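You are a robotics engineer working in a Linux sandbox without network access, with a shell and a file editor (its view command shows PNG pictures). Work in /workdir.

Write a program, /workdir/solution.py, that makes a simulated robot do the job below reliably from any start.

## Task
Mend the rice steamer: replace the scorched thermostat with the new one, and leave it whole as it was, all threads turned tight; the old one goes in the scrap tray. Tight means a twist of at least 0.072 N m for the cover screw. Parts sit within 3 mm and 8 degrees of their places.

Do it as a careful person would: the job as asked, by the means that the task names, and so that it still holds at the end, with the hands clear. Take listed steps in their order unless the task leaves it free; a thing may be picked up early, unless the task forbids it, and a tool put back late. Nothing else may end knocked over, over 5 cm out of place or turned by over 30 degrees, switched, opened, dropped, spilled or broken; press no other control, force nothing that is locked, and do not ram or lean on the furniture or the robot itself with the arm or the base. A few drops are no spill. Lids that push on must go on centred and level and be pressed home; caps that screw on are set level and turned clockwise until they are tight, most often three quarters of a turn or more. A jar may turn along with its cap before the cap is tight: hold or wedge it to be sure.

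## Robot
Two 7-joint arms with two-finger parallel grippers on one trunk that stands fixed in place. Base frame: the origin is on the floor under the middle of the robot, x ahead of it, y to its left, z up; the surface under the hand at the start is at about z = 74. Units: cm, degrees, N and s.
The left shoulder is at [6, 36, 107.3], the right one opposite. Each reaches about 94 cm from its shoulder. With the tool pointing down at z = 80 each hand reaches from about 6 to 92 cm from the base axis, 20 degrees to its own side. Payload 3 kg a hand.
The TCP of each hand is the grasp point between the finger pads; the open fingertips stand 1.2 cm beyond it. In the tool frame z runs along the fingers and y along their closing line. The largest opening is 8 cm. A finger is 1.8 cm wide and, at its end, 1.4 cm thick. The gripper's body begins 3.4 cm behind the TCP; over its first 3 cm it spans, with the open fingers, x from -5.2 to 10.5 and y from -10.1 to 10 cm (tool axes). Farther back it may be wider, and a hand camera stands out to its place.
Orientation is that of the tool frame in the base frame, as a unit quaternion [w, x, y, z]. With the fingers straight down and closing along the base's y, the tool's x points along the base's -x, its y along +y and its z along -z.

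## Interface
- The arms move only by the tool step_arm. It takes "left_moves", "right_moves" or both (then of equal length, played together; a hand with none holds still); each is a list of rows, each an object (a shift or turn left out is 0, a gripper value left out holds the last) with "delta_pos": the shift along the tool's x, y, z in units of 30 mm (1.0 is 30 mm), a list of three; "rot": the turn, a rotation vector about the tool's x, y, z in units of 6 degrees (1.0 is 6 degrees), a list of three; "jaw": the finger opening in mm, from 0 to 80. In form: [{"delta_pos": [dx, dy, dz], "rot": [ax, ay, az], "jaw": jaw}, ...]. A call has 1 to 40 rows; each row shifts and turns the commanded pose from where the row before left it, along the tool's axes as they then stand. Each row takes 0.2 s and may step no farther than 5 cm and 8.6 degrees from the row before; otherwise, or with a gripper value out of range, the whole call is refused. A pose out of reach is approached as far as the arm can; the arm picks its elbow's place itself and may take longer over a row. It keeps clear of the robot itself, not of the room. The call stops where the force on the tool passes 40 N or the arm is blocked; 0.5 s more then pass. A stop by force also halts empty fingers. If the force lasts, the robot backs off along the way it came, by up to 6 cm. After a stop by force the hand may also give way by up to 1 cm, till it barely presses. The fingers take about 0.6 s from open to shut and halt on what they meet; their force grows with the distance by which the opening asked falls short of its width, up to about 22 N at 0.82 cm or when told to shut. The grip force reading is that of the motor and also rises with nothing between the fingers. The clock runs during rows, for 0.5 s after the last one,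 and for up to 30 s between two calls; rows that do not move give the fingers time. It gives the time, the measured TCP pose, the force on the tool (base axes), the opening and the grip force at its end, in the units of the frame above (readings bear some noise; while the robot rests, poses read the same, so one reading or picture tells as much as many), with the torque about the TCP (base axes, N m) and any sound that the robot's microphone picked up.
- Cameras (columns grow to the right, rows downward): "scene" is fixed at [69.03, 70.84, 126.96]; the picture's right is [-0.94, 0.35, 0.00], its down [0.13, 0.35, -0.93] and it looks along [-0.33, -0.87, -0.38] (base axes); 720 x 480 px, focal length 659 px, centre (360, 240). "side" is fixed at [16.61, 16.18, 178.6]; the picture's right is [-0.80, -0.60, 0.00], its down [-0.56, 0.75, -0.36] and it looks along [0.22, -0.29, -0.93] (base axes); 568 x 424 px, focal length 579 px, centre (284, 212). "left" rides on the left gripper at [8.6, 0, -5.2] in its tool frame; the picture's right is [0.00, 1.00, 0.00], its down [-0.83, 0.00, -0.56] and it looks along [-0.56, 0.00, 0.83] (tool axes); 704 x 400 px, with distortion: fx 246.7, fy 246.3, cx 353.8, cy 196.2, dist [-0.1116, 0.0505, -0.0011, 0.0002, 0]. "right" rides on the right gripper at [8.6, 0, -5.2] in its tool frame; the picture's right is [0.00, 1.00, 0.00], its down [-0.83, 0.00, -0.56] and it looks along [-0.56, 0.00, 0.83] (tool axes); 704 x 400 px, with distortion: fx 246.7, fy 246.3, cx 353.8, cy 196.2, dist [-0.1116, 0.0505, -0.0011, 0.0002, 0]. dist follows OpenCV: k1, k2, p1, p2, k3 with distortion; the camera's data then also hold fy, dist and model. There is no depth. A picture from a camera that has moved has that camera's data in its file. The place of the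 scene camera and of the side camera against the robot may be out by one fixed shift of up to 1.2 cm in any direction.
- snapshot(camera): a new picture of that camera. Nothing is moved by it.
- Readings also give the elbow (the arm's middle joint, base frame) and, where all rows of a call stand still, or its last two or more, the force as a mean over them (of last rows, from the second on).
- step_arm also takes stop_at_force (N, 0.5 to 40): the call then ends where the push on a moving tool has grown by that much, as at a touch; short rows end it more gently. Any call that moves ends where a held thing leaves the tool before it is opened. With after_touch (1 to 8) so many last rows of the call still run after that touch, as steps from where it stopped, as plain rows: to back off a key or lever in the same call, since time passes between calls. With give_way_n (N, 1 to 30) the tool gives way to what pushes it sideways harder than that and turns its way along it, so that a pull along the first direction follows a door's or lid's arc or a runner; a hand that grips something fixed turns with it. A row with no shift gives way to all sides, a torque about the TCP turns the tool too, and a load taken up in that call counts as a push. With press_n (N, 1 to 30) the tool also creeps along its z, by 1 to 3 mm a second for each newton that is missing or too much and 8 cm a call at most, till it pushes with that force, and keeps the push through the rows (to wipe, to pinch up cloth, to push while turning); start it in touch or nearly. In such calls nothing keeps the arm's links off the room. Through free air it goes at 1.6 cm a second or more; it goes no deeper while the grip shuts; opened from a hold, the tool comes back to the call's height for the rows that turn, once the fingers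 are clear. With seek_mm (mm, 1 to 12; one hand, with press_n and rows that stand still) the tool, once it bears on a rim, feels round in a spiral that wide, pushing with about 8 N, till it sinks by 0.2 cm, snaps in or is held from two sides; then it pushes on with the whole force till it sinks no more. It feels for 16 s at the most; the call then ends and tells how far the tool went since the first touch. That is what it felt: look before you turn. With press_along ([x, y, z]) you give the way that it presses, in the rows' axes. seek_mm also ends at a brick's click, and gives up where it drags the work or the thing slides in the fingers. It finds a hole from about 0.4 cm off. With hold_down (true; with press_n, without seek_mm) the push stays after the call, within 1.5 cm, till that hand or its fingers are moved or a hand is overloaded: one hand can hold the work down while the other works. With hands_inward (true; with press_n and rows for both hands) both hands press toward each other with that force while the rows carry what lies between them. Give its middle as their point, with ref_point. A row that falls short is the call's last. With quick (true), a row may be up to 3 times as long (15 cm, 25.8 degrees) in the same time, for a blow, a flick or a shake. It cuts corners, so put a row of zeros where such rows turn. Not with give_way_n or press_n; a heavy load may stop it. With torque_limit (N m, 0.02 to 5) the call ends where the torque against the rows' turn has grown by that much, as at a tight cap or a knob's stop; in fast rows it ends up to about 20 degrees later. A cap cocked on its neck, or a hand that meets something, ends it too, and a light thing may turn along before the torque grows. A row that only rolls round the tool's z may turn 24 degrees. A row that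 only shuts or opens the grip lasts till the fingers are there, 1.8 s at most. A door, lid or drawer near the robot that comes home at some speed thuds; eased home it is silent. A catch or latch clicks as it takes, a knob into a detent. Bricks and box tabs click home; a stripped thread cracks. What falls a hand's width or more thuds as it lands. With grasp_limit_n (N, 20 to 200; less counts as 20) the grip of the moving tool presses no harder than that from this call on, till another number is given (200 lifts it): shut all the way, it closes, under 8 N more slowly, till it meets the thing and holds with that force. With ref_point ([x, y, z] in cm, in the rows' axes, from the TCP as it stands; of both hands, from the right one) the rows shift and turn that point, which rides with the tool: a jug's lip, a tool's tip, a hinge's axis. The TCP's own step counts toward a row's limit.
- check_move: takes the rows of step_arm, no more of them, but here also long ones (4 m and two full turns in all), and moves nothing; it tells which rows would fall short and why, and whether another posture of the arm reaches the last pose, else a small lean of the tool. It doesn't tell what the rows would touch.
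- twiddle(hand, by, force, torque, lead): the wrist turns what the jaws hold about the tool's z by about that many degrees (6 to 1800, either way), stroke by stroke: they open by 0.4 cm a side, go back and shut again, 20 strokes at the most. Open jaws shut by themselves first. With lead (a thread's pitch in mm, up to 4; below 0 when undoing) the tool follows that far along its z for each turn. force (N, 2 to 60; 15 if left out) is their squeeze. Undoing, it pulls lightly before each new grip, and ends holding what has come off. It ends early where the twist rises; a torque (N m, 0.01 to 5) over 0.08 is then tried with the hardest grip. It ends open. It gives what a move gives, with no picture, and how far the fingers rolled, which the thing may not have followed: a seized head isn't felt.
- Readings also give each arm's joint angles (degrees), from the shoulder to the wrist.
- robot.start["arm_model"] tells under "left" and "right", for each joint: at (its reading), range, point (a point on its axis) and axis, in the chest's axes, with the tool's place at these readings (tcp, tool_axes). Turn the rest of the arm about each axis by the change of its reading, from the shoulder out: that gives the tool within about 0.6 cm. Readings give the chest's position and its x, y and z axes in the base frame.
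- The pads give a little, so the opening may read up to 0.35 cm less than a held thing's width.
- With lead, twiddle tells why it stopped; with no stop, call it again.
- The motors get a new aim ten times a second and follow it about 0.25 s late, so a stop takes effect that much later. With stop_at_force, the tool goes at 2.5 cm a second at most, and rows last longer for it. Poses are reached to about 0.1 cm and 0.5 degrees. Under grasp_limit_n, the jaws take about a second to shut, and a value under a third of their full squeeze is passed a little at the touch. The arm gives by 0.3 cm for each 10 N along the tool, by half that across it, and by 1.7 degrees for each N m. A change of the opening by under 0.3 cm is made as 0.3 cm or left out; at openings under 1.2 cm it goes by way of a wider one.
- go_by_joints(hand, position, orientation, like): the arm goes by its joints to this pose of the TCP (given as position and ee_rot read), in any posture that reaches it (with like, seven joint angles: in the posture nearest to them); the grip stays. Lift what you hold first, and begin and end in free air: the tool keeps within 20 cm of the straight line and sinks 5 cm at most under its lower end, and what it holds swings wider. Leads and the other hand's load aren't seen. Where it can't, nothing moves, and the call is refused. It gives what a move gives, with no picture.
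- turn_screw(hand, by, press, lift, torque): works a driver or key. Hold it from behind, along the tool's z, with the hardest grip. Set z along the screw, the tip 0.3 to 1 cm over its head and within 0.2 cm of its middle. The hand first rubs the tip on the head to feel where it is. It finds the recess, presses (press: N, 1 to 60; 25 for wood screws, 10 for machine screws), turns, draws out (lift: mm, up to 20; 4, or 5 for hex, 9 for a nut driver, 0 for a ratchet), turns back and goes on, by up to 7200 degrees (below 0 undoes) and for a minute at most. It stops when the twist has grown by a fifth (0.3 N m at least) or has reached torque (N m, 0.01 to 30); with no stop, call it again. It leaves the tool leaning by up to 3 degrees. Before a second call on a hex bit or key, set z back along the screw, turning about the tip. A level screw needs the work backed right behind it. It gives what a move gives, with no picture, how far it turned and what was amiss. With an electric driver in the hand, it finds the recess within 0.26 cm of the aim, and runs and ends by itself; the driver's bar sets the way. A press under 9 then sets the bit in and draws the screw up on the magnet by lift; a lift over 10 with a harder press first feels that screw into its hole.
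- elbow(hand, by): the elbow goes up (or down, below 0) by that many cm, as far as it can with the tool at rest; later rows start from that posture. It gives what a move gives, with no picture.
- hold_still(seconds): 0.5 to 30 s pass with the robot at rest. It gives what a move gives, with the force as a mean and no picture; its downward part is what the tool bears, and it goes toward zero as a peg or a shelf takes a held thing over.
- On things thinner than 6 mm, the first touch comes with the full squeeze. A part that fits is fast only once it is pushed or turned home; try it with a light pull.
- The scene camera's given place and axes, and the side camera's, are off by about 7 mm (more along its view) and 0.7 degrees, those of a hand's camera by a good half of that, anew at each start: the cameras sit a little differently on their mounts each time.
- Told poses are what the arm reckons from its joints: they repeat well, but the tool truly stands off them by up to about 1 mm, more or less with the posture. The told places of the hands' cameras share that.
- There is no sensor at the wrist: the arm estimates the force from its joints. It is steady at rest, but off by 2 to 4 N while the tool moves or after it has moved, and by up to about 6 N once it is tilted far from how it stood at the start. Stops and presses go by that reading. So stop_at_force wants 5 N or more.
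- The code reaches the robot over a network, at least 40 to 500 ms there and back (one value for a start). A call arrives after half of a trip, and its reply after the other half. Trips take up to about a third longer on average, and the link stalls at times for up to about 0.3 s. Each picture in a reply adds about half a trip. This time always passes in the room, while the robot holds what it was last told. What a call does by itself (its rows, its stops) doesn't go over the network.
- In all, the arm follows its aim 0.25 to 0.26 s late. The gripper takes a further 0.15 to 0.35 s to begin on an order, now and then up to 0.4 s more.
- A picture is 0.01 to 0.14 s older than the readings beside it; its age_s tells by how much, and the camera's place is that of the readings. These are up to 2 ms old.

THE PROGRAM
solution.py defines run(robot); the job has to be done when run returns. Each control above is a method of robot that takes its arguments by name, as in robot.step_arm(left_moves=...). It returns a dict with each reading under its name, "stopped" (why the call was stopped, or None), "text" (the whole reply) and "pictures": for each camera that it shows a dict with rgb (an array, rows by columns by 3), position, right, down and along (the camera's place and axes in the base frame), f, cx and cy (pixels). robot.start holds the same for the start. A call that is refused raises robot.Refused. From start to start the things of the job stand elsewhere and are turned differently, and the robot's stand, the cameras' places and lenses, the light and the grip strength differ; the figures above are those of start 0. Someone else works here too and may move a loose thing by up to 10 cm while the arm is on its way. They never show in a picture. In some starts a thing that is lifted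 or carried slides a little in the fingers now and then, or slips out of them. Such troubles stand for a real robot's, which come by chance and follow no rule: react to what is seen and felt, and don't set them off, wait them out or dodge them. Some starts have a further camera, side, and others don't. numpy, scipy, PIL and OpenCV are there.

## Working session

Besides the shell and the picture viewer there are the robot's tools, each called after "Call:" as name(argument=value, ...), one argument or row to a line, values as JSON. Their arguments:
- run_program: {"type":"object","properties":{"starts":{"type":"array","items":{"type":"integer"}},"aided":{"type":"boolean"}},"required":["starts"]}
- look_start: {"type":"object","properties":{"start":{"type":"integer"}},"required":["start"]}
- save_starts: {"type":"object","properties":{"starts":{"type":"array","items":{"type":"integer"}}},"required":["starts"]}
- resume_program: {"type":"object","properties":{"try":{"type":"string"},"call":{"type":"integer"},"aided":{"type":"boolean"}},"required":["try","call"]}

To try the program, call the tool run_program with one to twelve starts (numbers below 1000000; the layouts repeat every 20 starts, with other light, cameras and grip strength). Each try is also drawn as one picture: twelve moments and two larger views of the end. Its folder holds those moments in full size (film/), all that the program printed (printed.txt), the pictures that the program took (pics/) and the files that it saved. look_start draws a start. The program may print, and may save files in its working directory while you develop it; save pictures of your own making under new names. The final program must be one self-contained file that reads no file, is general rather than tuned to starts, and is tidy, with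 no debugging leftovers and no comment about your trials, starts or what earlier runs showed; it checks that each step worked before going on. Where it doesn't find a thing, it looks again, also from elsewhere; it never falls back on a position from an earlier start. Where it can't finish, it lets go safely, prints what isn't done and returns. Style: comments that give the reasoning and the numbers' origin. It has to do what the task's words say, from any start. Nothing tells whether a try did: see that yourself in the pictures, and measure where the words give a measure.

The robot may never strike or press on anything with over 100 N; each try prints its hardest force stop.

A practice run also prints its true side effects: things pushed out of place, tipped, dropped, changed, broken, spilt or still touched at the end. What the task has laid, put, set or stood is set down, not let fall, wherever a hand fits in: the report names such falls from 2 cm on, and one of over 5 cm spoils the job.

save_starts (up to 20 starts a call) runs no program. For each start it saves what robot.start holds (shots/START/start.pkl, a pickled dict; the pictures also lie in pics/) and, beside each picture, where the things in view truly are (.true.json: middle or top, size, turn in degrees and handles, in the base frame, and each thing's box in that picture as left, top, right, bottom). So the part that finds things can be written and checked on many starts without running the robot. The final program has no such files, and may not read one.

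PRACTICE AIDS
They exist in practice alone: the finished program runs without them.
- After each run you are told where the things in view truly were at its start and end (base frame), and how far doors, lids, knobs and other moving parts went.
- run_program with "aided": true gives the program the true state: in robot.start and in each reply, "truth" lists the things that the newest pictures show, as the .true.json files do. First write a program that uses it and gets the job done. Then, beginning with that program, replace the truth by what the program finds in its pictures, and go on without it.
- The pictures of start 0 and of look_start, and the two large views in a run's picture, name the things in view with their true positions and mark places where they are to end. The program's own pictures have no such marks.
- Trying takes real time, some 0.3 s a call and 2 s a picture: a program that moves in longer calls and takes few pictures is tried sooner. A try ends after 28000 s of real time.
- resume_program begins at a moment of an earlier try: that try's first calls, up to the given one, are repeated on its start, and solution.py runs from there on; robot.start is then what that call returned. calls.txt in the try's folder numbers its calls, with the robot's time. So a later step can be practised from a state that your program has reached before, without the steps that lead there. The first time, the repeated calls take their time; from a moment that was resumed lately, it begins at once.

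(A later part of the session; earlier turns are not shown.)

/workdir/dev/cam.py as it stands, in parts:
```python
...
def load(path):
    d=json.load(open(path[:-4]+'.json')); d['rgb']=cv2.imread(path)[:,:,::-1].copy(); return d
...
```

View /tmp/m.png

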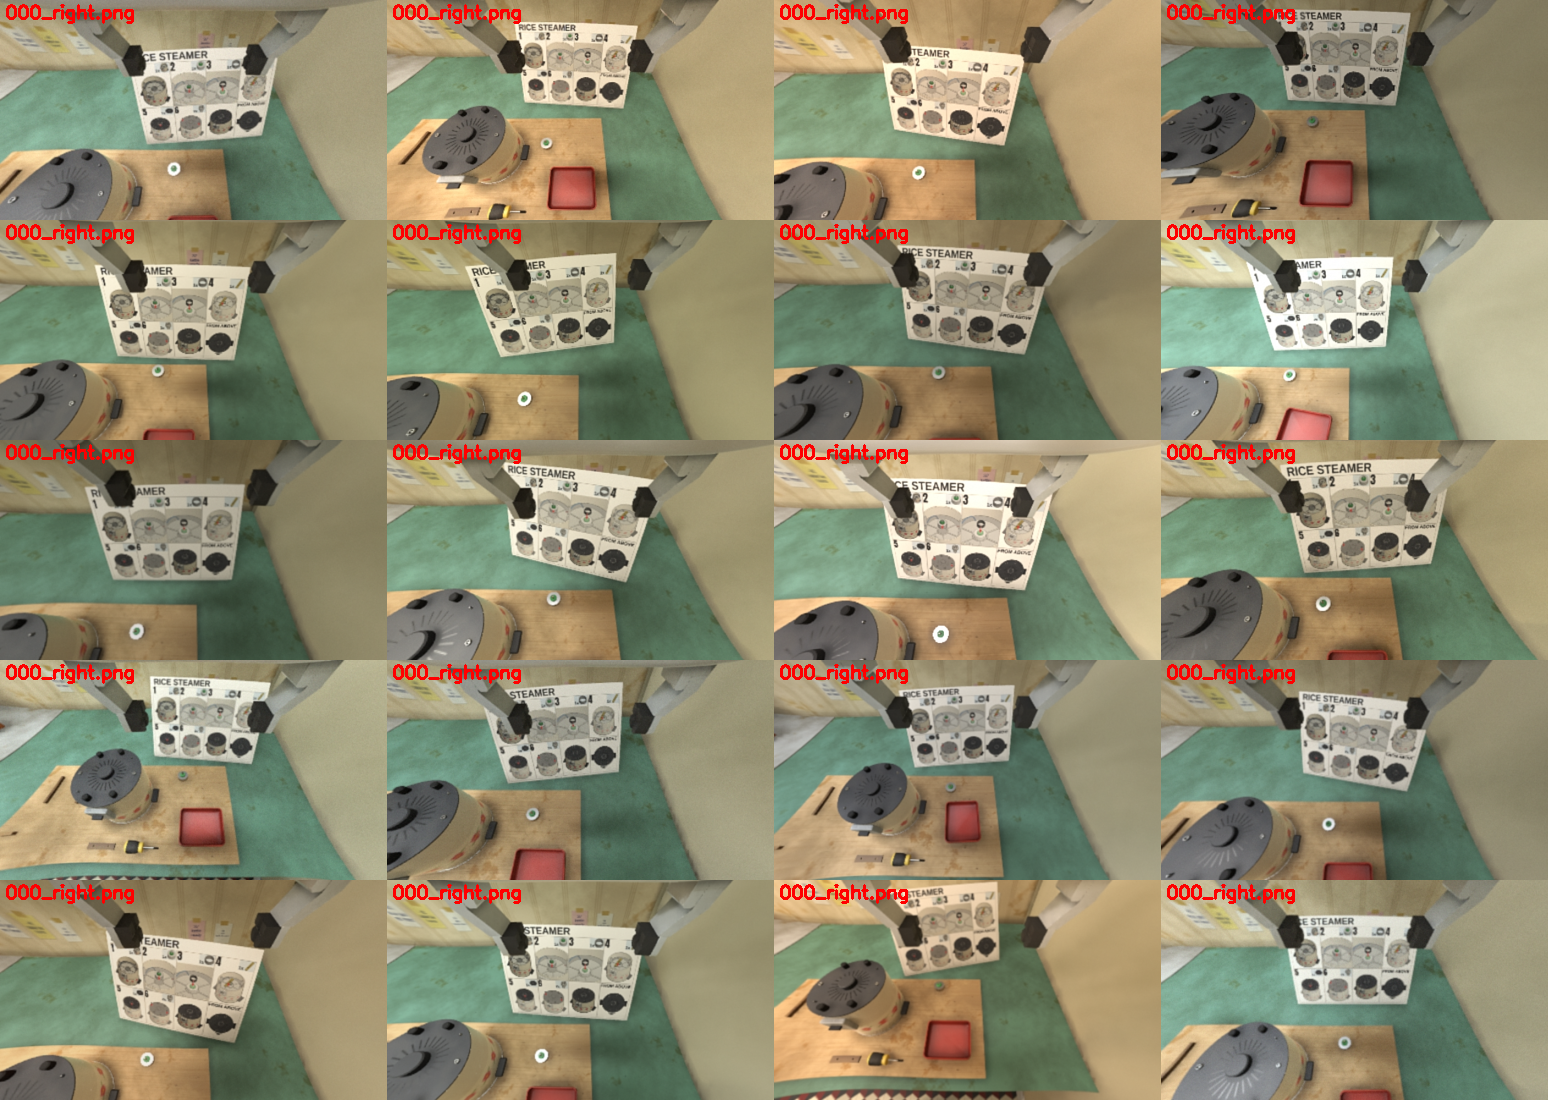

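```bash
cd /workdir; cat > /tmp/t.py <<'EOF'
import pickle,json,glob
for i in range(20):
    s=pickle.load(open(f'shots/{i}/start.pkl','rb'))
    T={}
    for f in glob.glob(f'shots/{i}/pics/*.true.json'):
        for t in json.load(open(f))['things']: T[t['name']]=t
    def g(n):
        t=T.get(n); return '-' if t is None else '%s/%d'%(t['centre'][:2],t['yaw'])
    print(i,s['left_position'],s['right_position'],'S',g('rice steamer bottom cover'),'D',g('stubby screwdriver'),'N',g('new thermostat'),'T',g('scrap tray'),'L',g('rice steamer leaflet'),[n for n in T if n not in ('rice steamer bottom cover','stubby screwdriver','new thermostat','scrap tray','rice steamer leaflet','cover screw','scrap','upturned rice steamer','rice steamer job board')])
print(s.keys()); print(s['arm_model']['left'])
EOF
python /tmp/t.py
```

```text
0 [51.49, 24.53, 107.39] [55.42, -17.45, 114.31] S [47.8, 8.5]/-90 D [31.8, 0.0]/-90 N [55.3, -11.5]/156 T [37.8, -17.0]/-90 L [75.2, -21.4]/-86 []
1 [55.3, 27.39, 113.32] [52.83, -19.01, 114.36] S [57.8, 8.5]/-90 D [41.8, 0.0]/-90 N [61.1, -8.1]/111 T [47.8, -17.0]/-90 L - []
2 [43.54, 29.63, 114.96] [58.19, -19.78, 116.29] S [47.8, 13.5]/-90 D - N [57.2, -5.2]/92 T - L [79.6, -13.9]/-99 []
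3 [65.96, 17.93, 110.78] [52.58, -28.67, 110.57] S [57.8, 3.5]/-90 D [41.8, -5.0]/-90 N [66.2, -14.9]/36 T [47.8, -22.0]/-90 L [85.5, -24.0]/-94 []
4 [47.52, 24.67, 112.44] [63.71, -18.17, 113.75] S [57.8, 13.5]/-90 D [41.8, 5.0]/-90 N [69.1, -6.9]/45 T [47.8, -12.0]/-90 L [84.0, -12.0]/-92 []
5 [54.33, 26.32, 115.01] [63.06, -28.0, 113.4] S [52.8, 8.5]/-90 D - N [59.2, -11.9]/-19 T [42.8, -17.0]/-90 L [85.7, -18.5]/-82 []
6 [49.2, 29.56, 110.83] [65.65, -15.27, 111.8] S [57.8, 13.5]/-90 D [41.8, 5.0]/-90 N [69.5, -6.5]/-108 T [47.8, -12.0]/-90 L [89.0, -15.5]/-99 []
7 [52.4, 25.93, 116.22] [65.01, -23.68, 114.1] S [57.8, 13.5]/-90 D - N [68.7, -3.4]/-47 T [53.1, -10.9]/82 L [89.1, -14.5]/-88 []
8 [44.95, 26.96, 110.24] [65.24, -21.37, 114.16] S [52.8, 13.5]/-90 D [36.8, 5.0]/-90 N [59.1, -5.9]/124 T - L [85.0, -13.9]/-90 []
9 [56.43, 27.79, 115.27] [56.92, -13.13, 110.27] S [47.8, 13.5]/-90 D - N [58.8, -5.0]/168 T [37.8, -12.0]/-90 L [79.3, -10.0]/-105 []
10 [56.6, 33.04, 107.93] [59.19, -14.91, 110.37] S [47.8, 8.5]/-90 D - N [52.2, -8.7]/78 T [37.8, -17.0]/-90 L [76.1, -14.0]/-96 []
11 [58.41, 28.43, 110.53] [58.84, -21.62, 108.15] S [52.8, 3.5]/-90 D [36.8, -5.0]/-90 N [58.7, -13.2]/16 T [42.8, -22.0]/-90 L [80.0, -25.6]/-86 []
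12 [60.18, 16.86, 111.62] [47.45, -19.73, 113.71] S [57.8, 3.5]/-90 D [41.8, -5.0]/-90 N [66.1, -15.6]/-145 T [47.8, -22.0]/-90 L - []
13 [61.58, 21.89, 110.1] [59.34, -27.46, 111.72] S [57.8, 8.5]/-90 D [41.8, 0.0]/-90 N [62.9, -12.9]/127 T [47.8, -17.0]/-90 L [87.0, -20.1]/-83 []
14 [56.53, 25.79, 106.75] [50.87, -16.65, 116.8] S [57.8, 8.5]/-90 D [41.8, 0.0]/-90 N [65.8, -10.8]/-66 T [53.3, -15.5]/-177 L - []
15 [55.75, 21.35, 114.01] [57.56, -23.6, 115.36] S [52.8, 3.5]/-90 D - N [58.7, -15.7]/-111 T [42.8, -22.0]/-90 L [84.9, -25.2]/-102 []
16 [53.86, 23.38, 109.3] [66.05, -23.08, 115.83] S [52.8, 8.5]/-90 D [36.8, 0.0]/-90 N [63.1, -8.9]/-118 T - L [82.4, -17.7]/-102 []
17 [48.65, 17.17, 108.21] [58.09, -24.18, 114.56] S [52.8, 8.5]/-90 D [36.8, 0.0]/-90 N [56.2, -12.8]/-80 T [42.8, -17.0]/-90 L [79.4, -20.7]/-94 []
18 [44.56, 26.17, 114.42] [46.44, -22.63, 111.68] S [57.8, 8.5]/-90 D [41.8, 0.0]/-90 N [67.5, -12.0]/78 T [47.8, -17.0]/-90 L - []
19 [60.03, 29.36, 112.86] [53.95, -9.03, 114.7] S [47.8, 13.5]/-90 D - N [55.7, -6.3]/-14 T [37.8, -12.0]/-90 L [80.4, -8.7]/-90 []
dict_keys(['stopped', 'text', 'time_s', 'left_position', 'left_ee_rot', 'left_wrist_force', 'left_torque', 'left_opening', 'left_grasp_force', 'left_joint angles', 'left_elbow', 'right_position', 'right_ee_rot', 'right_wrist_force', 'right_torque', 'right_opening', 'right_grasp_force', 'right_joint angles', 'right_elbow', 'chest position', 'chest axes', 'pictures', 'arm_model'])
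{'at': [4.22, -2.67, 2.73, 113.11, 0.13, 69.59, 6.88], 'range': [[-164.0, 164.0], [-99.0, 99.0], [-164.0, 164.0], [6.0, 174.0], [-164.0, 164.0], [-33.0, 179.0], [-209.0, 119.0]], 'point': [[6.0, 36.0, 0.0], [6.0, 36.0, 0.0], [4.53, 36.11, 31.57], [12.71, 35.11, 31.95], [51.29, 30.42, 26.27], [51.29, 30.42, 26.27], [60.02, 29.37, 15.56]], 'axis': [[0.0, 0.0, -1.0], [0.0736, 0.9973, 0.0], [0.0465, -0.0034, -0.9989], [0.1209, 0.9927, 0.0022], [-0.9302, 0.1125, 0.3493], [0.1201, 0.9928, 0.0001], [0.0005, -0.0001, 1.0]], 'slides': [False, False, False, False, False, False, False], 'tcp': [60.02, 29.37, 5.56], 'tool_axes': [[-1.0, 0.0003, 0.0005], [0.0003, 1.0, 0.0001], [-0.0005, 0.0001, -1.0]]}
```

```bash
cd /workdir; python - <<'EOF'
import pickle
s=pickle.load(open('shots/0/start.pkl','rb'))
print(s['arm_model']['right']); print(s['text']); print({k:(v if k!='rgb' else v.shape) for k,v in s['pictures']['right'].items()})
import numpy as np
from scipy.spatial.transform import Rotation as Rot
for i in range(20):
    s=pickle.load(open(f'shots/{i}/start.pkl','rb'))
    for h in ('left','right'):
        p=s['pictures'][h]; q=s[h+'_ee_rot']; R=Rot.from_quat([*q[1:],q[0]]).as_matrix()
        print(i,h,(R.T@(np.array(p['position'])-s[h+'_position'])).round(2),(R.T@np.array(p['along'])).round(3),p['f'],p['cx'],p['cy'],p['dist'][:2],p['rgb'].shape) if i<5 else None
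EOF
grep -h "allow" runs/0*/printed.txt | head -3 | cut -c1-400; grep -h "^right go" runs/012_start0/printed.txt | cut -c1-200
```

```text
{'at': [14.78, -5.92, 5.53, 114.67, 0.6, 71.25, 20.11], 'range': [[-164.0, 164.0], [-99.0, 99.0], [-164.0, 164.0], [6.0, 174.0], [-164.0, 164.0], [-33.0, 179.0], [-209.0, 119.0]], 'point': [[6.0, -36.0, 0.0], [6.0, -36.0, 0.0], [2.85, -36.83, 31.43], [10.54, -33.98, 32.28], [47.15, -20.5, 27.73], [47.15, -20.5, 27.73], [55.41, -17.47, 17.02]], 'axis': [[0.0, 0.0, 1.0], [-0.2552, 0.9669, 0.0], [-0.0997, -0.0263, 0.9947], [-0.3467, 0.9379, -0.0099], [0.8891, 0.3252, -0.3219], [-0.3435, 0.9391, 0.0], [-0.0006, -0.0002, -1.0]], 'slides': [False, False, False, False, False, False, False], 'tcp': [55.41, -17.48, 7.02], 'tool_axes': [[-1.0, 0.0004, 0.0006], [0.0004, 1.0, -0.0002], [-0.0006, -0.0002, -1.0]]}
time_s: 0.0
left_position: [51.49, 24.53, 107.39]
left_ee_rot: [0.0, 0.0, 1.0, 0.0]
left_wrist_force: [0.0, 0.0, 0.0]
left_torque: [0.0, 0.0, 0.0]
left_opening: 8.0
left_grasp_force: 0.0
left_joint angles: [8.5, -13.5, 5.4, 133.1, 1.5, 60.3, 13.0]
left_elbow: [6.49, 35.12, 139.89]
right_position: [55.42, -17.45, 114.31]
right_ee_rot: [0.0, 0.0, 1.0, 0.0]
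right_wrist_force: [0.0, 0.0, 0.0]
right_torque: [0.0, 0.0, 0.0]
right_opening: 8.0
right_grasp_force: 0.0
right_joint angles: [14.8, -5.9, 5.5, 114.7, 0.6, 71.3, 20.1]
right_elbow: [10.61, -33.99, 139.6]
chest position: [0.0, -0.01, 107.29]
chest axes: [[1.0, 0.0004, 0.0], [-0.0004, 1.0, 0.0], [0.0, 0.0, 1.0]]
{'position': array([ 46.77, -17.53, 119.59]), 'right': array([-3.e-04,  1.e+00, -3.e-04]), 'down': array([8.269e-01, 4.000e-04, 5.623e-01]), 'along': array([ 5.623e-01, -1.000e-04, -8.269e-01]), 'f': 246.7, 'cx': 353.8, 'cy': 196.2, 'fy': 246.3, 'dist': array([-0.1116,  0.0505, -0.0011,  0.0002,  0.    ]), 'model': 'radial', 'age_s': 0.027, 'rgb': (400, 704, 3)}
0 left [ 8.62 -0.02 -5.25] [-0.563  0.     0.827] 246.7 353.8 196.2 [-0.1116  0.0505] (400, 704, 3)
0 right [ 8.65 -0.08 -5.28] [-0.562 -0.     0.827] 246.7 353.8 196.2 [-0.1116  0.0505] (400, 704, 3)
1 left [ 8.62  0.03 -5.25] [-0.562  0.001  0.827] 246.7 353.8 196.2 [-0.1116  0.0505] (400, 704, 3)
1 right [ 8.63  0.13 -5.28] [-0.562  0.001  0.827] 246.7 353.8 196.2 [-0.1116  0.0505] (400, 704, 3)
2 left [ 8.64  0.06 -5.22] [-0.563 -0.001  0.827] 246.7 353.8 196.2 [-0.1116  0.0505] (400, 704, 3)
2 right [ 8.54  0.07 -5.28] [-0.561 -0.     0.828] 246.7 353.8 196.2 [-0.1116  0.0505] (400, 704, 3)
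3 left [ 8.63  0.04 -5.26] [-0.561  0.001  0.828] 246.7 353.8 196.2 [-0.1116  0.0505] (400, 704, 3)
3 right [ 8.65  0.07 -5.29] [-0.561  0.001  0.828] 246.7 353.8 196.2 [-0.1116  0.0505] (400, 704, 3)
4 left [ 8.66  0.04 -5.28] [-0.563 -0.     0.827] 246.7 353.8 196.2 [-0.1116  0.0505] (400, 704, 3)
4 right [ 8.64  0.14 -5.33] [-0.563 -0.001  0.827] 246.7 353.8 196.2 [-0.1116  0.0505] (400, 704, 3)
right joints allow a turn about the tool's z of: [100.0, -230.0]
dict_keys(['stopped', 'text', 'time_s', 'left_position', 'left_ee_rot', 'left_wrist_force', 'left_torque', 'left_opening', 'left_grasp_force', 'left_joint angles', 'left_elbow', 'right_position', 'right_ee_rot', 'right_wrist_force', 'right_torque', 'right_opening', 'right_grasp_force', 'right_joint angles', 'right_elbow', "right joints allow a turn about the tool's z of", 'chest position', 'chest 
left joints allow a turn about the tool's z of: [230.0, -90.0]
right go [ 31.8  -2.6 100. ] err [-0.03 -0.03  0.01] 0.28 F [2.0, 0.0, 0.0] J [37.5, -16.7, 14.9, 147.6, 5.4, 48.8, -41.6] t 3.1
right go [31.8 -2.6 82. ] err [-0.06  0.02  0.06] 0.3 F [0.9, 0.8, 0.4] J [36.4, 10.9, 14.2, 151.9, -8.7, 17.6, -31.6] t 4.9
right go [31.8  -2.6  76.85] err [-0.01  0.01 -0.07] 0.16 F [1.5, -0.3, 0.1] J [41.0, 21.0, 7.9, 149.3, -16.0, 10.2, -26.0] t 7.2
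right go [ 31.8  -2.6 100. ] err [ 0.07 -0.07  0.09] 0.36 F [1.8, 0.3, -1.3] J [35.2, -16.9, 17.0, 147.5, 6.6, 48.9, -42.6] t 13.1
right go [ 45.   0. 108.] err [ 0.01  0.04 -0.02] 0.41 F [1.2, -1.0, -2.0] J [44.3, -11.3, -7.7, 138.2, 59.5, 39.6, -97.5] t 15.4
right go [ 45.    -5.66 113.66] err [ 0.02  0.04 -0.07] 0.43 F [2.1, -1.3, 0.4] J [39.2, -21.1, -10.0, 139.7, 49.8, 48.2, -90.8] t 28.0
right go [ 45. -25. 112.] err [ 0.02 -0.04  0.16] 0.47 F [-0.3, 1.4, 1.1] J [0.4, -28.1, 13.5, 138.6, 6.5, 68.7, 9.9] t 31.6
```

```bash
mkdir -p /workdir/src; cd /workdir; cat > src/arm.py <<'EOF'
import cv2
import numpy as np
from scipy.optimize import least_squares
from scipy.spatial.transform import Rotation

UP = np.array([0.0, 0.0, 1.0])
DOWN = np.diag([-1.0, 1.0, -1.0])


class Trouble(Exception):
    """A step that did not work and could not be made good."""


def turn(axis, degrees):
    return Rotation.from_euler(axis, degrees, degrees=True).as_matrix()


def unit(v):
    return v / np.linalg.norm(v, axis=-1, keepdims=True)


def wrap(degrees):
    return (degrees + 180.0) % 360.0 - 180.0


def heading(v):
    return np.degrees(np.arctan2(v[1], v[0]))


def at(p, z):
    return np.array([p[0], p[1], z])


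def down(yaw):
    return turn("z", yaw) @ DOWN


def rotvec(R):
    return Rotation.from_matrix(R).as_rotvec(degrees=True)


def rotmat(v):
    return Rotation.from_rotvec(v, degrees=True).as_matrix()


class Arm:
    def __init__(self, robot, side):
        self.robot, self.side = robot, side
        self.reply = robot.start
        model = robot.start["arm_model"][side]
        self.wrist_range = np.array(model["range"][6], float) + [12, -12]
        self.wrist_sense = np.sign(np.dot(model["axis"][6], model["tool_axes"][2]))
        self.shoulder = np.array(model["point"][0][:2])

    def read(self, name):
        return np.array(self.reply[f"{self.side}_{name}"], float)

    @property
    def p(self):
        return self.read("position")

    @property
    def R(self):
        return Rotation.from_quat(np.roll(self.read("ee_rot"), -1)).as_matrix()

    @property
    def yaw(self):
        return heading(-self.R[:, 0])

    @property
    def gap(self):
        return float(self.read("opening"))

    def roll_room(self, target=None):
        """How far the wrist can roll about the tool's z, as (least, most) degrees."""
        room = np.sort((self.wrist_range - self.read("joint angles")[6]) * self.wrist_sense)
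        if target is not None:
            room -= heading(target[:2] - self.shoulder) - heading(self.p[:2] - self.shoulder)
        return room

    def play(self, rows, **options):
        for i in range(0, len(rows), 40):
            self.reply = self.robot.step_arm(**{self.side + "_moves": rows[i:i + 40]}, **options)
            if self.reply["stopped"]:
                break
        return self.reply["stopped"]

    @staticmethod
    def roll_rows(angle, pace=22.0):
        n = int(np.ceil(abs(angle) / pace))
        return [{"rot": [0, 0, angle / n / 6]} for _ in range(n)]

    @staticmethod
    def line_rows(p0, R0, p1, R1, pace):
        spin = rotvec(R0.T @ R1)
        n = int(max(np.linalg.norm(p1 - p0) / pace, np.linalg.norm(spin) / 8.0)) + 1
        return [{"delta_pos": ((R0 @ rotmat(spin * k / n)).T @ (p1 - p0) / n / 3).tolist(),
                 "rot": (spin / n / 6).tolist()} for k in range(n)]

    def move(self, p, R=None, jaw=None, pace=4.0, **options):
        rows = self.line_rows(self.p, self.R, np.array(p, float), self.R if R is None else R, pace)
        if jaw is not None:
            rows[0]["jaw"] = 10.0 * jaw
        return self.play(rows, **options)

    def settle(self, p, R, tries=2):
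        for _ in range(tries):
            if np.linalg.norm(self.p - p) < 0.04 and np.linalg.norm(rotvec(self.R.T @ R)) < 0.35:
                break
            self.move(p, R)

    def travel(self, p, R, jaw=None, height=97.0):
        p0, R0, p = self.p, self.R, np.array(p, float)
        rel = R0.T @ R
        roll = np.degrees(np.arctan2(rel[1, 0] - rel[0, 1], rel[0, 0] + rel[1, 1]))
        least, most = self.roll_room(p)
        roll = min((roll, roll - 360, roll + 360), key=lambda r: max(least - r, r - most, 0) + abs(r) / 1e3)
        if abs(roll) < 20 and np.linalg.norm((p - p0)[:2]) < 2.0:
            height = min(p0[2], p[2])
        p1, p2 = at(p0, max(p0[2], height)), at(p, max(p[2], height))
        rows = self.line_rows(p0, R0, p1, R0, 4.0) if p1[2] > p0[2] else []
        if abs(roll) >= 20:
            rows += self.roll_rows(roll)
            R0 = R0 @ turn("z", roll)
        rows += self.line_rows(p1, R0, p2, R, 4.0)
        if p2[2] > p[2]:
            rows += self.line_rows(p2, R, p, R, 4.0)
        if jaw is not None:
            rows[0]["jaw"] = 10.0 * jaw
        return self.play(rows)

    def grip(self, width):
        self.play([{"jaw": 10.0 * width}, {}])
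        return self.gap

    def touch(self, z, R=None, force=5.0):
        return self.move(at(self.p, z), R, pace=0.2, stop_at_force=force)
EOF
cat > dev/skel.py <<'EOF'
import pickle
class Job:
    def __init__(s,robot):
        s.robot=robot; s.L=Arm(robot,'left'); s.R=Arm(robot,'right'); s.known={}; s.n=0; s.note(robot.start)
    def note(s,r):
        scr=[]
        for t in r.get('truth') or []:
            if 'centre' not in t: continue
            if t['name']=='cover screw': scr.append(t)
            else: s.known[t['name']]=t
        if len(scr)==2: s.screws=sorted(scr,key=lambda t:-t['centre'][1])
    def T(s,n): return [t for k,t in s.known.items() if n in k][0]
    def P(s,n): return np.array(s.T(n)['centre'])
    def look(s,a,tag):
        r=s.robot.snapshot(camera=a.side); s.note(r); s.n+=1
        pic=dict(r['pictures'][a.side]); pic['png']=cv2.imencode('.png',pic.pop('rgb'))[1]
        pickle.dump({'pic':pic,'side':a.side,'p':a.p,'R':a.R,'gap':a.gap,'truth':r.get('truth'),'snap':{k:v for k,v in r.items() if k not in('pictures','truth')}},open('v%03d_%s_%s.pkl'%(s.n,a.side[0],tag),'wb'))
    def log(s,a,tag,*names):
        r=a.reply; s.note(r); o=[]
        for t in r.get('truth') or []:
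            if any(n in t['name'] for n in names): o.append('%s %s y%s t%s rel%s'%(t['name'][:8],t['centre'],t['yaw'],t['tilt'],(a.R.T@(np.array(t['centre'])-a.p)).round(2)))
        print('%4.0f'%r['time_s'],a.side[0],tag,a.p,'F',a.read('wrist_force'),'Tz',a.read('torque')[2],'o',a.gap,a.read('grasp_force'),'|',' ; '.join(o),'|',(r['stopped'] or '')[:90])
    def park(s,a):
        a.travel([40,42 if a is s.L else -30,108],down(0),height=104)
    def calibrate(s,a):
        S=s.P('bottom cover'); sg=1 if a is s.R else -1
        for k,(yaw,z,off) in enumerate([(0,97,0),(-60,105,3),(30,105,-3),(90,97,0),(180,97,0),(150,105,3)]):
            a.travel(at(S+[off,0,0],z),down(sg*yaw),jaw=8); s.look(a,'cal%d'%k)
    def driver_frames(s,c,yaw):
        Z=turn('z',yaw+90); a=Z@turn('x',7)@np.array([0,-1.,0]); G=at(c+Z@[0,2.6,0],76.8)
        RR=Z@turn('x',7)@down(90); pR=at(G+a*5.6,76.62); return G,a,pR,RR
    Ra=turn('x',45)@down(90); pa=np.array([45,0,106.]); RB=turn('x',-45)@DOWN
    def take_driver(s):
        R,L=s.R,s.L
        G,a,pR,RR=s.driver_frames(s.P('driver'),s.T('driver')['yaw'])
        for k in range(3):
            R.travel(at(pR,83),RR,jaw=2.6); s.look(R,'driver'); old=pR
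            G,a,pR,RR=s.driver_frames(s.P('driver'),s.T('driver')['yaw'])
            if np.linalg.norm(pR-old)<1: break
        s.home=(pR,RR)
        R.move(pR,RR,pace=1.5); R.settle(pR,RR); R.grip(0); s.log(R,'drv grip','driver'); s.look(R,'drvheld0')
        Gt=R.R.T@(G-R.p); s.G2=G2=s.pa+s.Ra@Gt; a2=s.RB[:,2]
        R.move(at(pR,80),pace=1); s.log(R,'drv up','driver'); s.look(R,'drvheld1')
        R.travel(s.pa,s.Ra,height=102); R.settle(s.pa,s.Ra); s.log(R,'drv show','driver'); s.look(R,'drvheld2')
        L.travel(G2-a2*7,s.RB,jaw=4.8,height=108); s.look(L,'offer')
        L.move(G2,s.RB,pace=2); L.settle(G2,s.RB); s.look(L,'offer2'); L.grip(0); s.log(L,'drv shut','driver'); R.grip(3.0); R.move(s.pa-s.Ra[:,2]*8); s.look(R,'given'); s.look(L,'taken'); s.log(L,'drv taken','driver')
        R.travel([40,-30,112],down(60),height=110)
    def lay_driver(s):
        R,L=s.R,s.L; a2=s.RB[:,2]
        L.travel(s.G2,s.RB,height=106); L.settle(s.G2,s.RB); s.log(L,'drv back','driver')
        R.travel(s.pa-s.Ra[:,2]*8,s.Ra,jaw=3.0,height=110); s.look(R,'offered')
        R.move(s.pa,s.Ra,pace=2); R.settle(s.pa,s.Ra); R.grip(0); s.log(R,'drv shut','driver'); L.grip(4.8); L.move(s.G2-a2*8); s.park(L)
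        pR,RR=s.home
        R.travel(at(pR,79),RR,height=102); s.look(R,'drvlay'); s.log(R,'drv low','driver'); R.touch(76.0,RR); s.log(R,'drv down','driver'); R.grip(2.6); R.move(at(pR,83)); s.look(R,'drvlaid'); s.log(R,'drv laid','driver')
    def screw(s,i,sense):
        L=s.L; s.note(L.reply); P=np.array(s.screws[i]['centre']); S=s.P('bottom cover')
        if i==0:
            Q=at(P+unit(at(S-P,0))*1.5,99.5); L.travel(Q,down(0),height=102); s.look(L,'tip'); L.touch(96); s.log(L,'cover touch','driver'); s.z0=L.p[2]; s.look(L,'tiptouch'); L.move(at(L.p,s.z0+1.6))
        L.travel(at(P,s.z0+1.6),L.R,height=102 if i else 0)
        zs=[]
        for k in range(9 if sense<0 else 14):
            least,most=L.roll_room(); back=(most-8 if sense<0 else least+8)
            if k: back=-sense*286
            L.play(([{'delta_pos':[0,0,-0.25]}] if k else [])+L.roll_rows(back))
            if k%3==0: s.look(L,'stroke%d'%i)
            s.note(L.reply); P=np.array(s.screws[i]['centre']); R=down(L.yaw); q=at(P,s.z0+P[2]-89.9+0.7)
            L.move(q,R); L.settle(q,R,1)
            near=zs and zs[-1]<0.42
            st=L.play([{}]+L.roll_rows(sense*286),press_n=8,**({'torque_limit':0.25 if near else 0.5} if sense>0 else {})); zs.append(L.p[2]-s.z0)
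            s.note(L.reply); print('   ',k,round(zs[-1],2),s.screws[i]['centre'],s.screws[i]['yaw'],L.read('wrist_force'),L.read('joint angles')[6],(st or '')[:60])
            if st and sense>0:
                if L.roll_room()[1]<70: L.play([{'delta_pos':[0,0,-0.15]}]+L.roll_rows(-95)); L.play([{}]*3,press_n=8)
                tz=[]
                for j in range(14):
                    L.play(L.roll_rows(5)+[{},{}],press_n=8); s.note(L.reply); tz.append((float(L.read('torque')[2]),s.screws[i]['yaw']))
                    if len(tz)>=4 and np.mean([t[0] for t in tz[-4:]])>0.25: break
                print('    slow',tz,round(L.p[2]-s.z0,2))
                if j<13: break
                L.play([{'delta_pos':[0,0,-0.25]}]); least,most=L.roll_room(); L.play(L.roll_rows(90*int((most+0)/90)) if most>90 else [{}])
        L.play([{'delta_pos':[0,0,-0.5]}]); s.look(L,'done%d'%i); s.log(L,'screw done','screw','driver','upturned')
    def pick(s,a,name,p,R,jaw,shut,hover,tag,lift=3.0):
        off=p[:2]-s.P(name)[:2]
        for k in range(3):
            a.travel(at(p,hover),R,jaw=jaw); s.look(a,tag); old=p; p=at(s.P(name)[:2]+off,p[2])
            if np.linalg.norm(p-old)<1: break
        a.move(at(p,p[2]+2.5),R); a.settle(at(p,p[2]+2.5),R,1); a.move(p,R,pace=0.8); a.settle(p,R,1); a.grip(shut); s.log(a,tag+' grip',name); s.look(a,tag+'held0')
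        a.move(at(p,p[2]+0.8),R,pace=0.3); s.log(a,tag+' lift',name)
        a.move(at(p,p[2]+lift+2),R,pace=1); s.log(a,tag+' up',name); s.look(a,tag+'held1')
    def place(s,a,name,c,z,R,jaw,tag,hover=4.0,also=()):
        a.travel(at(c,z+hover),R); s.look(a,tag+'held2'); s.log(a,tag+' over',name)
        p=at(np.array(c[:2])+a.p[:2]-s.P(name)[:2],z+hover/2+0.3); a.move(p,R); a.settle(p,R)
        a.touch(z-0.6,R); s.log(a,tag+' down',name,*also); s.look(a,tag+'down'); a.grip(jaw); a.move(at(a.p,z+6),R,pace=2); s.look(a,tag+'placed'); s.log(a,tag+' placed',name,*also)
    def mend(s):
        L,R=s.L,s.R
        s.park(L); R.travel([36,-6,112],down(0),height=106); s.look(R,'overview'); R.travel([42,-8,112],turn('y',25)@DOWN,height=106); s.look(R,'overview2')
        s.calibrate(R); s.park(R); s.calibrate(L)
        S=s.P('bottom cover'); B=S+[2.5,23.5,0]; L.travel(at(B,97),down(0)); s.look(L,'battens'); s.park(L)
        s.take_driver(); s.screw(0,-1); s.screw(1,-1); s.lay_driver(); s.park(R)
        s.pick(L,'bottom cover',at(s.P('bottom cover'),91.5),down(0),5.6,0,97,'cover'); s.place(L,'bottom cover',B,78.15,down(0),5.6,'cover',also=('screw',)); s.park(L)
        S=s.P('upturned')+[1.05,0,0]
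        for yaw in (90,0): R.travel(at(S,95),down(yaw),jaw=6); s.look(R,'open')
        s.pick(R,'lever',at(s.P('lever'),89.75),down(0),1.6,0,94,'lever'); rel=s.P('lever')-S
        Q=S+[3,-30,0]; s.place(R,'lever',Q,76.72,down(0),1.6,'lever')
        s.pick(R,'spring',at(s.P('spring'),88.37),down(0),3.2,1.9,93,'spring')
        R.travel(at(s.P('new th'),84),down(0)); s.look(R,'newclean'); s.place(R,'spring',s.P('new th'),78.36,down(0),3.2,'spring',also=('new th',))
        S=s.P('scorched'); s.pick(R,'scorched',at(S,87.52),down(0),4.8,0,93,'old'); R.travel(at(s.P('scrap tray'),90),down(0)); s.look(R,'tray'); s.place(R,'scorched',s.P('scrap tray'),77.94,down(0),4.8,'old')
        R.travel(at(S,93),down(0)); s.look(R,'well')
        s.pick(R,'new th',at(s.P('new th'),77.55),down(0),4.8,0,83,'new'); s.place(R,'new th',S,87.55,down(0),4.8,'new',also=('spring',))
        s.pick(R,'lever',at(s.P('lever'),76.76),down(s.T('lever')['yaw']+90),1.6,0,82,'lever2'); s.place(R,'lever',S+[-3.3,0,0],89.75,down(0),1.6,'lever2',also=('spring','new th'))
        s.park(R); L.travel(at(S,97),down(0),jaw=5.6); s.look(L,'open')
        s.pick(L,'bottom cover',at(s.P('bottom cover'),78.0),down(s.T('bottom cover')['yaw']+90),5.6,0,84,'cover2'); s.place(L,'bottom cover',S,91.5,down(0),5.6,'cover2',also=('screw','upturned')); s.park(L)
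        s.take_driver(); s.screw(0,1); s.screw(1,1); s.lay_driver(); s.park(R)
def run(robot):
    Job(robot).mend(); print('END')
EOF
cat src/arm.py dev/skel.py > solution.py; python - <<'EOF'
import pickle,numpy as np
s=pickle.load(open('/workdir/shots/0/start.pkl','rb'))
exec(open('/workdir/src/arm.py').read())
class Rb: start=s
for h in ('left','right'):
    a=Arm(Rb,h); print(a.wrist_sense,a.roll_room(),a.roll_room(np.array([45,0,100.])))
EOF
```

```text
-1.0 [-94. 210.] [-65.44237501 238.55762499]
1.0 [-217.1   86.9] [-239.2355593   64.7644407]
```

Call:
run_program(
  starts=[1,2,3,4,5,6,7,8,9,10,14,18],
  aided=true,
)

```text
start 1: the program ran to its end; ended at 823 s after 515 calls; force stops 13, the hardest at 58 N; side effects: none; picture: runs/022_start1/film.png
truly, at the start (base frame, cm): new thermostat middle [61.1, -8.1, 77.1], turned 111.0 degrees; rice steamer bottom cover middle [57.8, 8.5, 90.7], turned -90.0 degrees; scrap top [47.8, -17.0, 75.6], turned -90.0 degrees; upturned rice steamer middle [56.7, 8.5, 82.9], turned -90.0 degrees; scrap tray middle [47.8, -17.0, 76.6], turned -90.0 degrees; rice steamer job board middle [54.8, 8.5, 75.1], turned -90.0 degrees; stubby screwdriver middle [41.8, 0.0, 76.8], turned -90.0 degrees
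truly, at the end (base frame, cm): new thermostat middle [61.1, -8.1, 77.1], turned 111.0 degrees; thermostat spring middle [117.8, 36.6, 75.2], turned -128.0 degrees; switch lever middle [53.4, 7.9, 86.8], turned -60.0 degrees; rice steamer bottom cover middle [57.2, 9.1, 91.2], turned -93.0 degrees; cover screw middle [57.7, 16.5, 90.0], turned 115.0 degrees; cover screw middle [56.8, 1.4, 90.8], turned 160.0 degrees; scorched thermostat middle [47.8, -17.0, 77.5], turned -89.0 degrees; scrap top [47.8, -17.0, 75.6], turned -90.0 degrees; scrap tray middle [47.8, -17.0, 76.6], turned -90.0 degrees; stubby screwdriver middle [41.8, 0.2, 76.8], turned -89.0 degrees
90.0] -71.0 [-3.7  2.2  7.7] -151.6 
    8 -0.22 [57.6, 16.0, 90.0] 131.0 [ 0.1 -1.2  1.7] -134.5 stopped in row 14 (left hand): the torque grew by the amount
    slow [(-0.05, 131.0), (0.2, 130.0), (0.31, 125.0), (0.33, 120.0), (0.37, 116.0)] -0.2
 656 l screw done [57.67 16.04 98.75] F [-1.2 -0.2 -1.2] Tz -0.08 o 3.1 32.6 | cover sc [57.6, 16.5, 90.0] y115.0 t0 rel[0.49 0.   8.75] ; cover sc [56.7, 1.4, 90.8] y155.0 t3 rel[-14.3   -3.19   7.99] ; stubby s [57.3, 15.9, 96.2] y-177.0 t83 rel[-0.07 -0.39  2.55] ; upturned [55.9, 9.0, 82.9] y-95.0 t0 rel[-6.64 -2.82 15.87] | 
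    0 0.53 [56.7, 1.4, 90.8] 155.0 [-2.  -0.2  6.7] -180.5 
    1 0.52 [56.7, 1.4, 90.8] 155.0 [-0.8  1.2  9.8] -178.4 
    2 0.51 [56.7, 1.4, 90.8] 155.0 [-1.1  1.   8.6] -176.5 
    3 0.52 [56.7, 1.4, 90.8] 155.0 [-2.5  1.8 11.3] -174.6 
    4 0.51 [56.7, 1.4, 90.8] 155.0 [-0.3  0.6  7.1] -172.2 
    5 0.49 [56.7, 1.4, 90.8] 155.0 [-1.4  0.8  8.8] -171.5 
    6 0.49 [56.7, 1.4, 90.8] 155.0 [-1.6  0.1 10.3] -170.2 
    7 0.48 [56.7, 1.4, 90.8] 155.0 [-0.9 -0.3  9.7] -169.8 
    8 0.48 [56.7, 1.4, 90.8] 155.0 [0.1 1.6 9.7] -169.4 
    9 0.46 [56.7, 1.4, 90.8] 155.0 [0.4 0.1 8.5] -169.1 
    10 0.47 [56.7, 1.4, 90.8] 155.0 [-1.2  0.2  7.2] -168.2 
    11 0.46 [56.7, 1.4, 90.8] 155.0 [-2.2  1.  10.5] -168.2 
    12 0.46 [56.7, 1.4, 90.8] 155.0 [-2.1  0.5  9.1] -168.1 
    13 0.45 [56.7, 1.4, 90.8] 155.0 [-1.5  1.2  7.8] -168.3 
 790 l screw done [56.71  1.5  99.44] F [-1.4 -0.2 -0.6] Tz -0.02 o 3.1 32.1 | cover sc [56.8, 1.4, 90.8] y160.0 t3 rel[ 0.12 -0.    8.64] ; stubby s [56.9, 1.8, 97.0] y54.0 t83 rel[-0.01 -0.36  2.44] ; upturned [55.9, 9.0, 82.9] y-95.0 t0 rel[-4.87 -5.84 16.51] | 
 796 l drv back [ 45.     4.24 109.53] F [-2.6  0.6 -1.4] Tz 0.07 o 3.1 33.1 | stubby s [44.9, 2.2, 108.1] y-91.0 t38 rel[ 0.1  -0.43  2.45] | 
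 804 r drv shut [ 4.4950e+01 -4.0000e-02  1.0602e+02] F [-1.  -0.7  1. ] Tz -0.14 o 0.53 33.3 | stubby s [45.0, 2.2, 108.1] y-90.0 t38 rel[-3.06 -0.03  0.1 ] | 
 811 r drv low [41.75 -2.9  78.91] F [-0.6 -0.2  1.6] Tz 0.05 o 0.53 33.3 | stubby s [41.8, 0.1, 79.2] y-89.0 t0 rel[-3.01 -0.05  0.09] | 
 815 r drv down [41.8  -2.85 76.56] F [ 0.3 -0.3  2.1] Tz 0.0 o 0.53 32.2 | stubby s [41.8, 0.2, 76.8] y-89.0 t0 rel[-3.06 -0.    0.15] | stopped in row 15 (right hand): the force on the tool changed by as much as was asked; the
 818 r drv laid [41.72 -2.96 82.96] F [-0.2  0.9 -1. ] Tz 0.0 o 2.62 0.1 | stubby s [41.8, 0.2, 76.8] y-89.0 t0 rel[-2.41 -0.1   6.49] | 
END

start 2: the program ran to its end; ended at 757 s after 491 calls; force stops 0; side effects: pressed on wallx- with the arm or base; picture: runs/022_start2/film.png
truly, at the start (base frame, cm): new thermostat middle [57.2, -5.2, 77.1], turned 92.0 degrees; rice steamer bottom cover middle [47.8, 13.5, 90.7], turned -90.0 degrees; cover screw middle [47.8, 21.1, 89.9], turned -90.0 degrees; cover screw middle [47.8, 5.9, 89.9], turned -90.0 degrees; scrap top [37.8, -12.0, 75.6], turned -90.0 degrees; upturned rice steamer middle [46.7, 13.5, 82.9], turned -90.0 degrees; rice steamer leaflet middle [79.6, -13.9, 87.3], turned -99.0 degrees; rice steamer job board middle [44.8, 13.5, 75.1], turned -90.0 degrees
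truly, at the end (base frame, cm): new thermostat middle [47.8, 13.8, 87.1], turned 90.0 degrees; rice steamer bottom cover middle [47.8, 13.8, 90.7], turned -92.0 degrees; cover screw middle [48.0, 21.4, 89.9], turned 125.0 degrees; cover screw middle [47.6, 6.2, 89.9], turned -87.0 degrees; scorched thermostat middle [37.8, -12.0, 77.5], turned -90.0 degrees; scrap top [37.8, -12.0, 75.6], turned -90.0 degrees; scrap tray middle [37.8, -12.0, 76.6], turned -90.0 degrees; upturned rice steamer middle [46.8, 13.9, 82.9], turned -92.0 degrees; rice steamer job board middle [44.8, 13.5, 75.1], turned -90.0 degrees
 (-0.09, -114.0), (0.04, -119.0), (-0.04, -124.0), (-0.07, -129.0)] 0.04
    9 0.06 [48.0, 21.0, 89.9] 167.0 [-0.5  0.3  0.1] 39.6 stopped in row 6 (left hand): the torque grew by the amount 
    slow [(0.1, 166.0), (0.12, 161.0), (0.11, 156.0), (0.1, 151.0), (0.23, 146.0), (0.23, 141.0), (0.2, 136.0), (0.22, 131.0), (0.4, 126.0)] 0.05
 623 l screw done [47.98 20.93 98.26] F [ 0.2 -3.4 -6.7] Tz 0.05 o 3.09 35.8 | cover sc [47.9, 20.9, 90.6] y126.0 t3 rel[ 0.06 -0.05  7.66] ; cover sc [47.7, 5.7, 90.4] y152.0 t3 rel[  5.37 -14.3    7.78] ; stubby s [48.1, 20.5, 95.8] y-74.0 t84 rel[ 0.02 -0.46  2.46] ; upturned [46.8, 13.7, 83.3] y-91.0 t3 rel[ 3.5  -6.51 14.93] | 
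    0 0.46 [47.8, 6.4, 90.3] -84.0 [-3.4  1.1  5.4] -152.9 
    1 0.42 [47.8, 6.4, 90.2] 10.0 [-0.4  2.3  5.7] -151.7 
    2 0.35 [47.8, 6.4, 90.2] 100.0 [-3.   1.5  5.3] -150.7 
    3 0.32 [47.8, 6.4, 90.1] -82.0 [-2.6  2.4  8.9] -150.8 
    4 0.28 [47.8, 6.4, 90.1] 98.0 [-2.   1.4  4.7] -150.3 
    5 0.25 [47.8, 6.4, 90.0] -81.0 [-3.5  3.5  9.3] -149.9 
    6 0.18 [47.8, 6.4, 90.0] 12.0 [-2.7  1.6  9.5] -150.6 
    7 0.13 [47.8, 6.4, 89.9] 103.0 [-3.2  3.9  8.5] -150.4 
    8 0.1 [47.8, 6.4, 89.9] -74.0 [-1.7  0.4  0. ] -142.0 stopped in row 14 (left hand): the torque grew by the amount
    slow [(0.08, -74.0), (0.1, -74.0), (0.39, -77.0), (0.42, -82.0), (0.42, -86.0)] 0.1
 724 l screw done [47.85  6.34 98.65] F [-1.8  0.5  0.3] Tz 0.02 o 3.09 35.3 | cover sc [48.0, 21.4, 89.9] y125.0 t0 rel[14.67 -3.44  8.74] ; cover sc [47.6, 6.2, 89.9] y-87.0 t0 rel[-0.18 -0.17  8.75] ; stubby s [47.5, 6.4, 96.1] y164.0 t83 rel[-0.02 -0.34  2.55] ; upturned [46.8, 13.9, 82.9] y-92.0 t0 rel[ 7.12 -2.77 15.75] | 
 728 l drv back [ 44.96   4.22 109.71] F [0.2 0.5 0.5] Tz -0.16 o 3.09 35.0 | stubby s [45.0, 2.1, 108.2] y-91.0 t38 rel[-0.04 -0.43  2.57] | 
 738 r drv shut [4.4950e+01 3.0000e-02 1.0599e+02] F [ 1.6  1.6 -2. ] Tz 0.04 o 0.52 34.8 | stubby s [45.0, 2.1, 108.1] y-90.0 t38 rel[-2.96 -0.04 -0.02] | 
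 746 r drv low [32.16  2.08 78.89] F [ 0.   1.  -2.2] Tz 0.02 o 0.52 34.9 | stubby s [32.1, 5.0, 79.3] y-88.0 t1 rel[-2.95 -0.01 -0.06] | 
 749 r drv down [32.18  2.07 76.5 ] F [-0.3  1.2 -1. ] Tz 0.17 o 0.52 35.1 | stubby s [32.1, 5.0, 76.9] y-88.0 t1 rel[-2.96  0.03 -0.06] | stopped in row 15 (right hand): the force on the tool changed by as much as was asked; the
 752 r drv laid [32.06  2.26 83.01] F [ 0.9  2.  -3.1] Tz -0.1 o 2.63 0.1 | stubby s [32.1, 5.0, 76.8] y-89.0 t0 rel[-1.94 -0.08  6.5 ] | 
END

start 3: the program crashed; ended at 337 s after 189 calls; force stops 0; side effects: none; picture: runs/022_start3/film.png
truly, at the start (base frame, cm): new thermostat middle [66.2, -14.9, 77.1], turned 36.0 degrees; rice steamer bottom cover middle [57.8, 3.5, 90.7], turned -90.0 degrees; cover screw middle [57.8, 11.1, 89.9], turned -90.0 degrees; cover screw middle [57.8, -4.1, 89.9], turned -90.0 degrees; scrap top [47.8, -22.0, 75.6], turned -90.0 degrees; upturned rice steamer middle [56.7, 3.5, 82.9], turned -90.0 degrees; scrap tray middle [47.8, -22.0, 76.6], turned -90.0 degrees; rice steamer job board middle [54.8, 3.5, 75.1], turned -90.0 degrees; rice steamer leaflet middle [85.5, -24.0, 87.3], turned -94.0 degrees; stubby screwdriver middle [41.8, -5.0, 76.8], turned -90.0 degrees
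truly, at the end (base frame, cm): new thermostat middle [66.2, -14.9, 77.1], turned 36.0 degrees; rice steamer bottom cover middle [58.3, 2.1, 90.7], turned -90.0 degrees; cover screw middle [58.3, 9.9, 90.3], turned 152.0 degrees; cover screw middle [58.3, -5.6, 90.3], turned -109.0 degrees; scrap top [47.8, -22.0, 75.6], turned -90.0 degrees; upturned rice steamer middle [57.3, 2.0, 82.9], turned -90.0 degrees; rice steamer job board middle [54.8, 3.5, 75.1], turned -90.0 degrees; stubby screwdriver middle [41.9, -4.9, 76.8], turned -89.0 degrees; scrap tray middle [47.8, -22.0, 76.6], turned -90.0 degrees; rice steamer leaflet middle [85.5, -24.0, 87.3], turned -94.0 degrees
 | stubby s [41.8, -5.1, 79.2] y-90.0 t1 rel[-2.82 -0.02  0.11] | 
 292 r drv down [41.84 -7.79 76.54] F [-0.9  0.7  1.4] Tz 0.08 o 0.53 29.4 | stubby s [41.8, -5.0, 76.9] y-89.0 t1 rel[-2.81  0.03 -0.03] | stopped in row 14 (right hand): the force on the tool changed by as much as was asked; the
 294 r drv laid [41.74 -8.05 83.  ] F [-0.9  0.8  0.1] Tz 0.04 o 2.64 0.1 | stubby s [41.9, -4.9, 76.8] y-89.0 t0 rel[-2.35 -0.22  6.55] | 
 308 l cover grip [57.8   3.42 91.5 ] F [-2.  -1.2  2. ] Tz 0.01 o 3.93 29.2 | rice ste [57.8, 3.3, 90.7] y-90.0 t0 rel[ 0.   -0.12  0.8 ] | 
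 309 l cover lift [57.79  3.43 92.03] F [-0.8  1.8 -7. ] Tz -0.01 o 3.93 28.3 | rice ste [57.8, 3.4, 91.2] y-90.0 t1 rel[-0.01 -0.04  0.83] | 
 311 l cover up [57.84  3.44 96.71] F [-1.1  0.6  0.9] Tz 0.11 o 2.94 0.1 | rice ste [58.3, 2.1, 90.7] y-90.0 t0 rel[-0.47 -1.24  6.03] | stopped in row 5 (left hand): the held thing left the tool; the commanded pose is now the 
 314 l cover over [60.3  27.07 82.18] F [ 0.6 -2.  -0.7] Tz 0.12 o 0.0 20.8 | rice ste [58.3, 2.1, 90.7] y-90.0 t0 rel[  1.9  -24.98  -8.52] | 
 323 l cover down [62.27 51.94 77.59] F [-0.4 -3.2  0.8] Tz 0.03 o 0.0 20.7 | rice ste [58.3, 2.1, 90.7] y-90.0 t0 rel[  3.7  -49.89 -13.  ] ; cover sc [58.3, 9.9, 90.3] y152.0 t46 rel[  3.74 -42.09 -12.62] ; stubby s [41.9, -4.9, 76.8] y-89.0 t0 rel[ 20.03 -56.96   0.94] | 
 326 l cover placed [62.31 51.96 84.22] F [-0.6 -1.2 -0.6] Tz -0.06 o 5.61 0.1 | rice ste [58.3, 2.1, 90.7] y-90.0 t0 rel[  4.01 -49.83  -6.68] ; cover sc [58.3, 9.9, 90.3] y152.0 t46 rel[  4.01 -42.04  -6.25] ; stubby s [41.9, -4.9, 76.8] y-89.0 t0 rel[ 20.41 -56.89   7.19] | 
Traceback (most recent call last):
  File "solution.py", line 251, in run
    Job(robot).mend(); print('END')
    ~~~~~~~~~~~~~~~^^
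  File "solution.py", line 239, in mend
    s.pick(R,'lever',at(s.P('lever'),89.75),down(0),1.6,0,94,'lever'); rel=s.P('lever')-S
                        ~~~^^^^^^^^^
  File "solution.py", line 150, in P
    def P(s,n): return np.array(s.T(n)['centre'])
                                ~~~^^^
  File "solution.py", line 149, in T
    def T(s,n): return [t for k,t in s.known.items() if n in k][0]
                       ~~~~~~~~~~~~~~~~~~~~~~~~~~~~~~~~~~~~~~~~^^^
IndexError: list index out of range

start 4: the program ran to its end; ended at 829 s after 554 calls; force stops 25, the hardest at 54 N; side effects: rc driver on the floor; rc body was pushed out of place; picture: runs/022_start4/film.png
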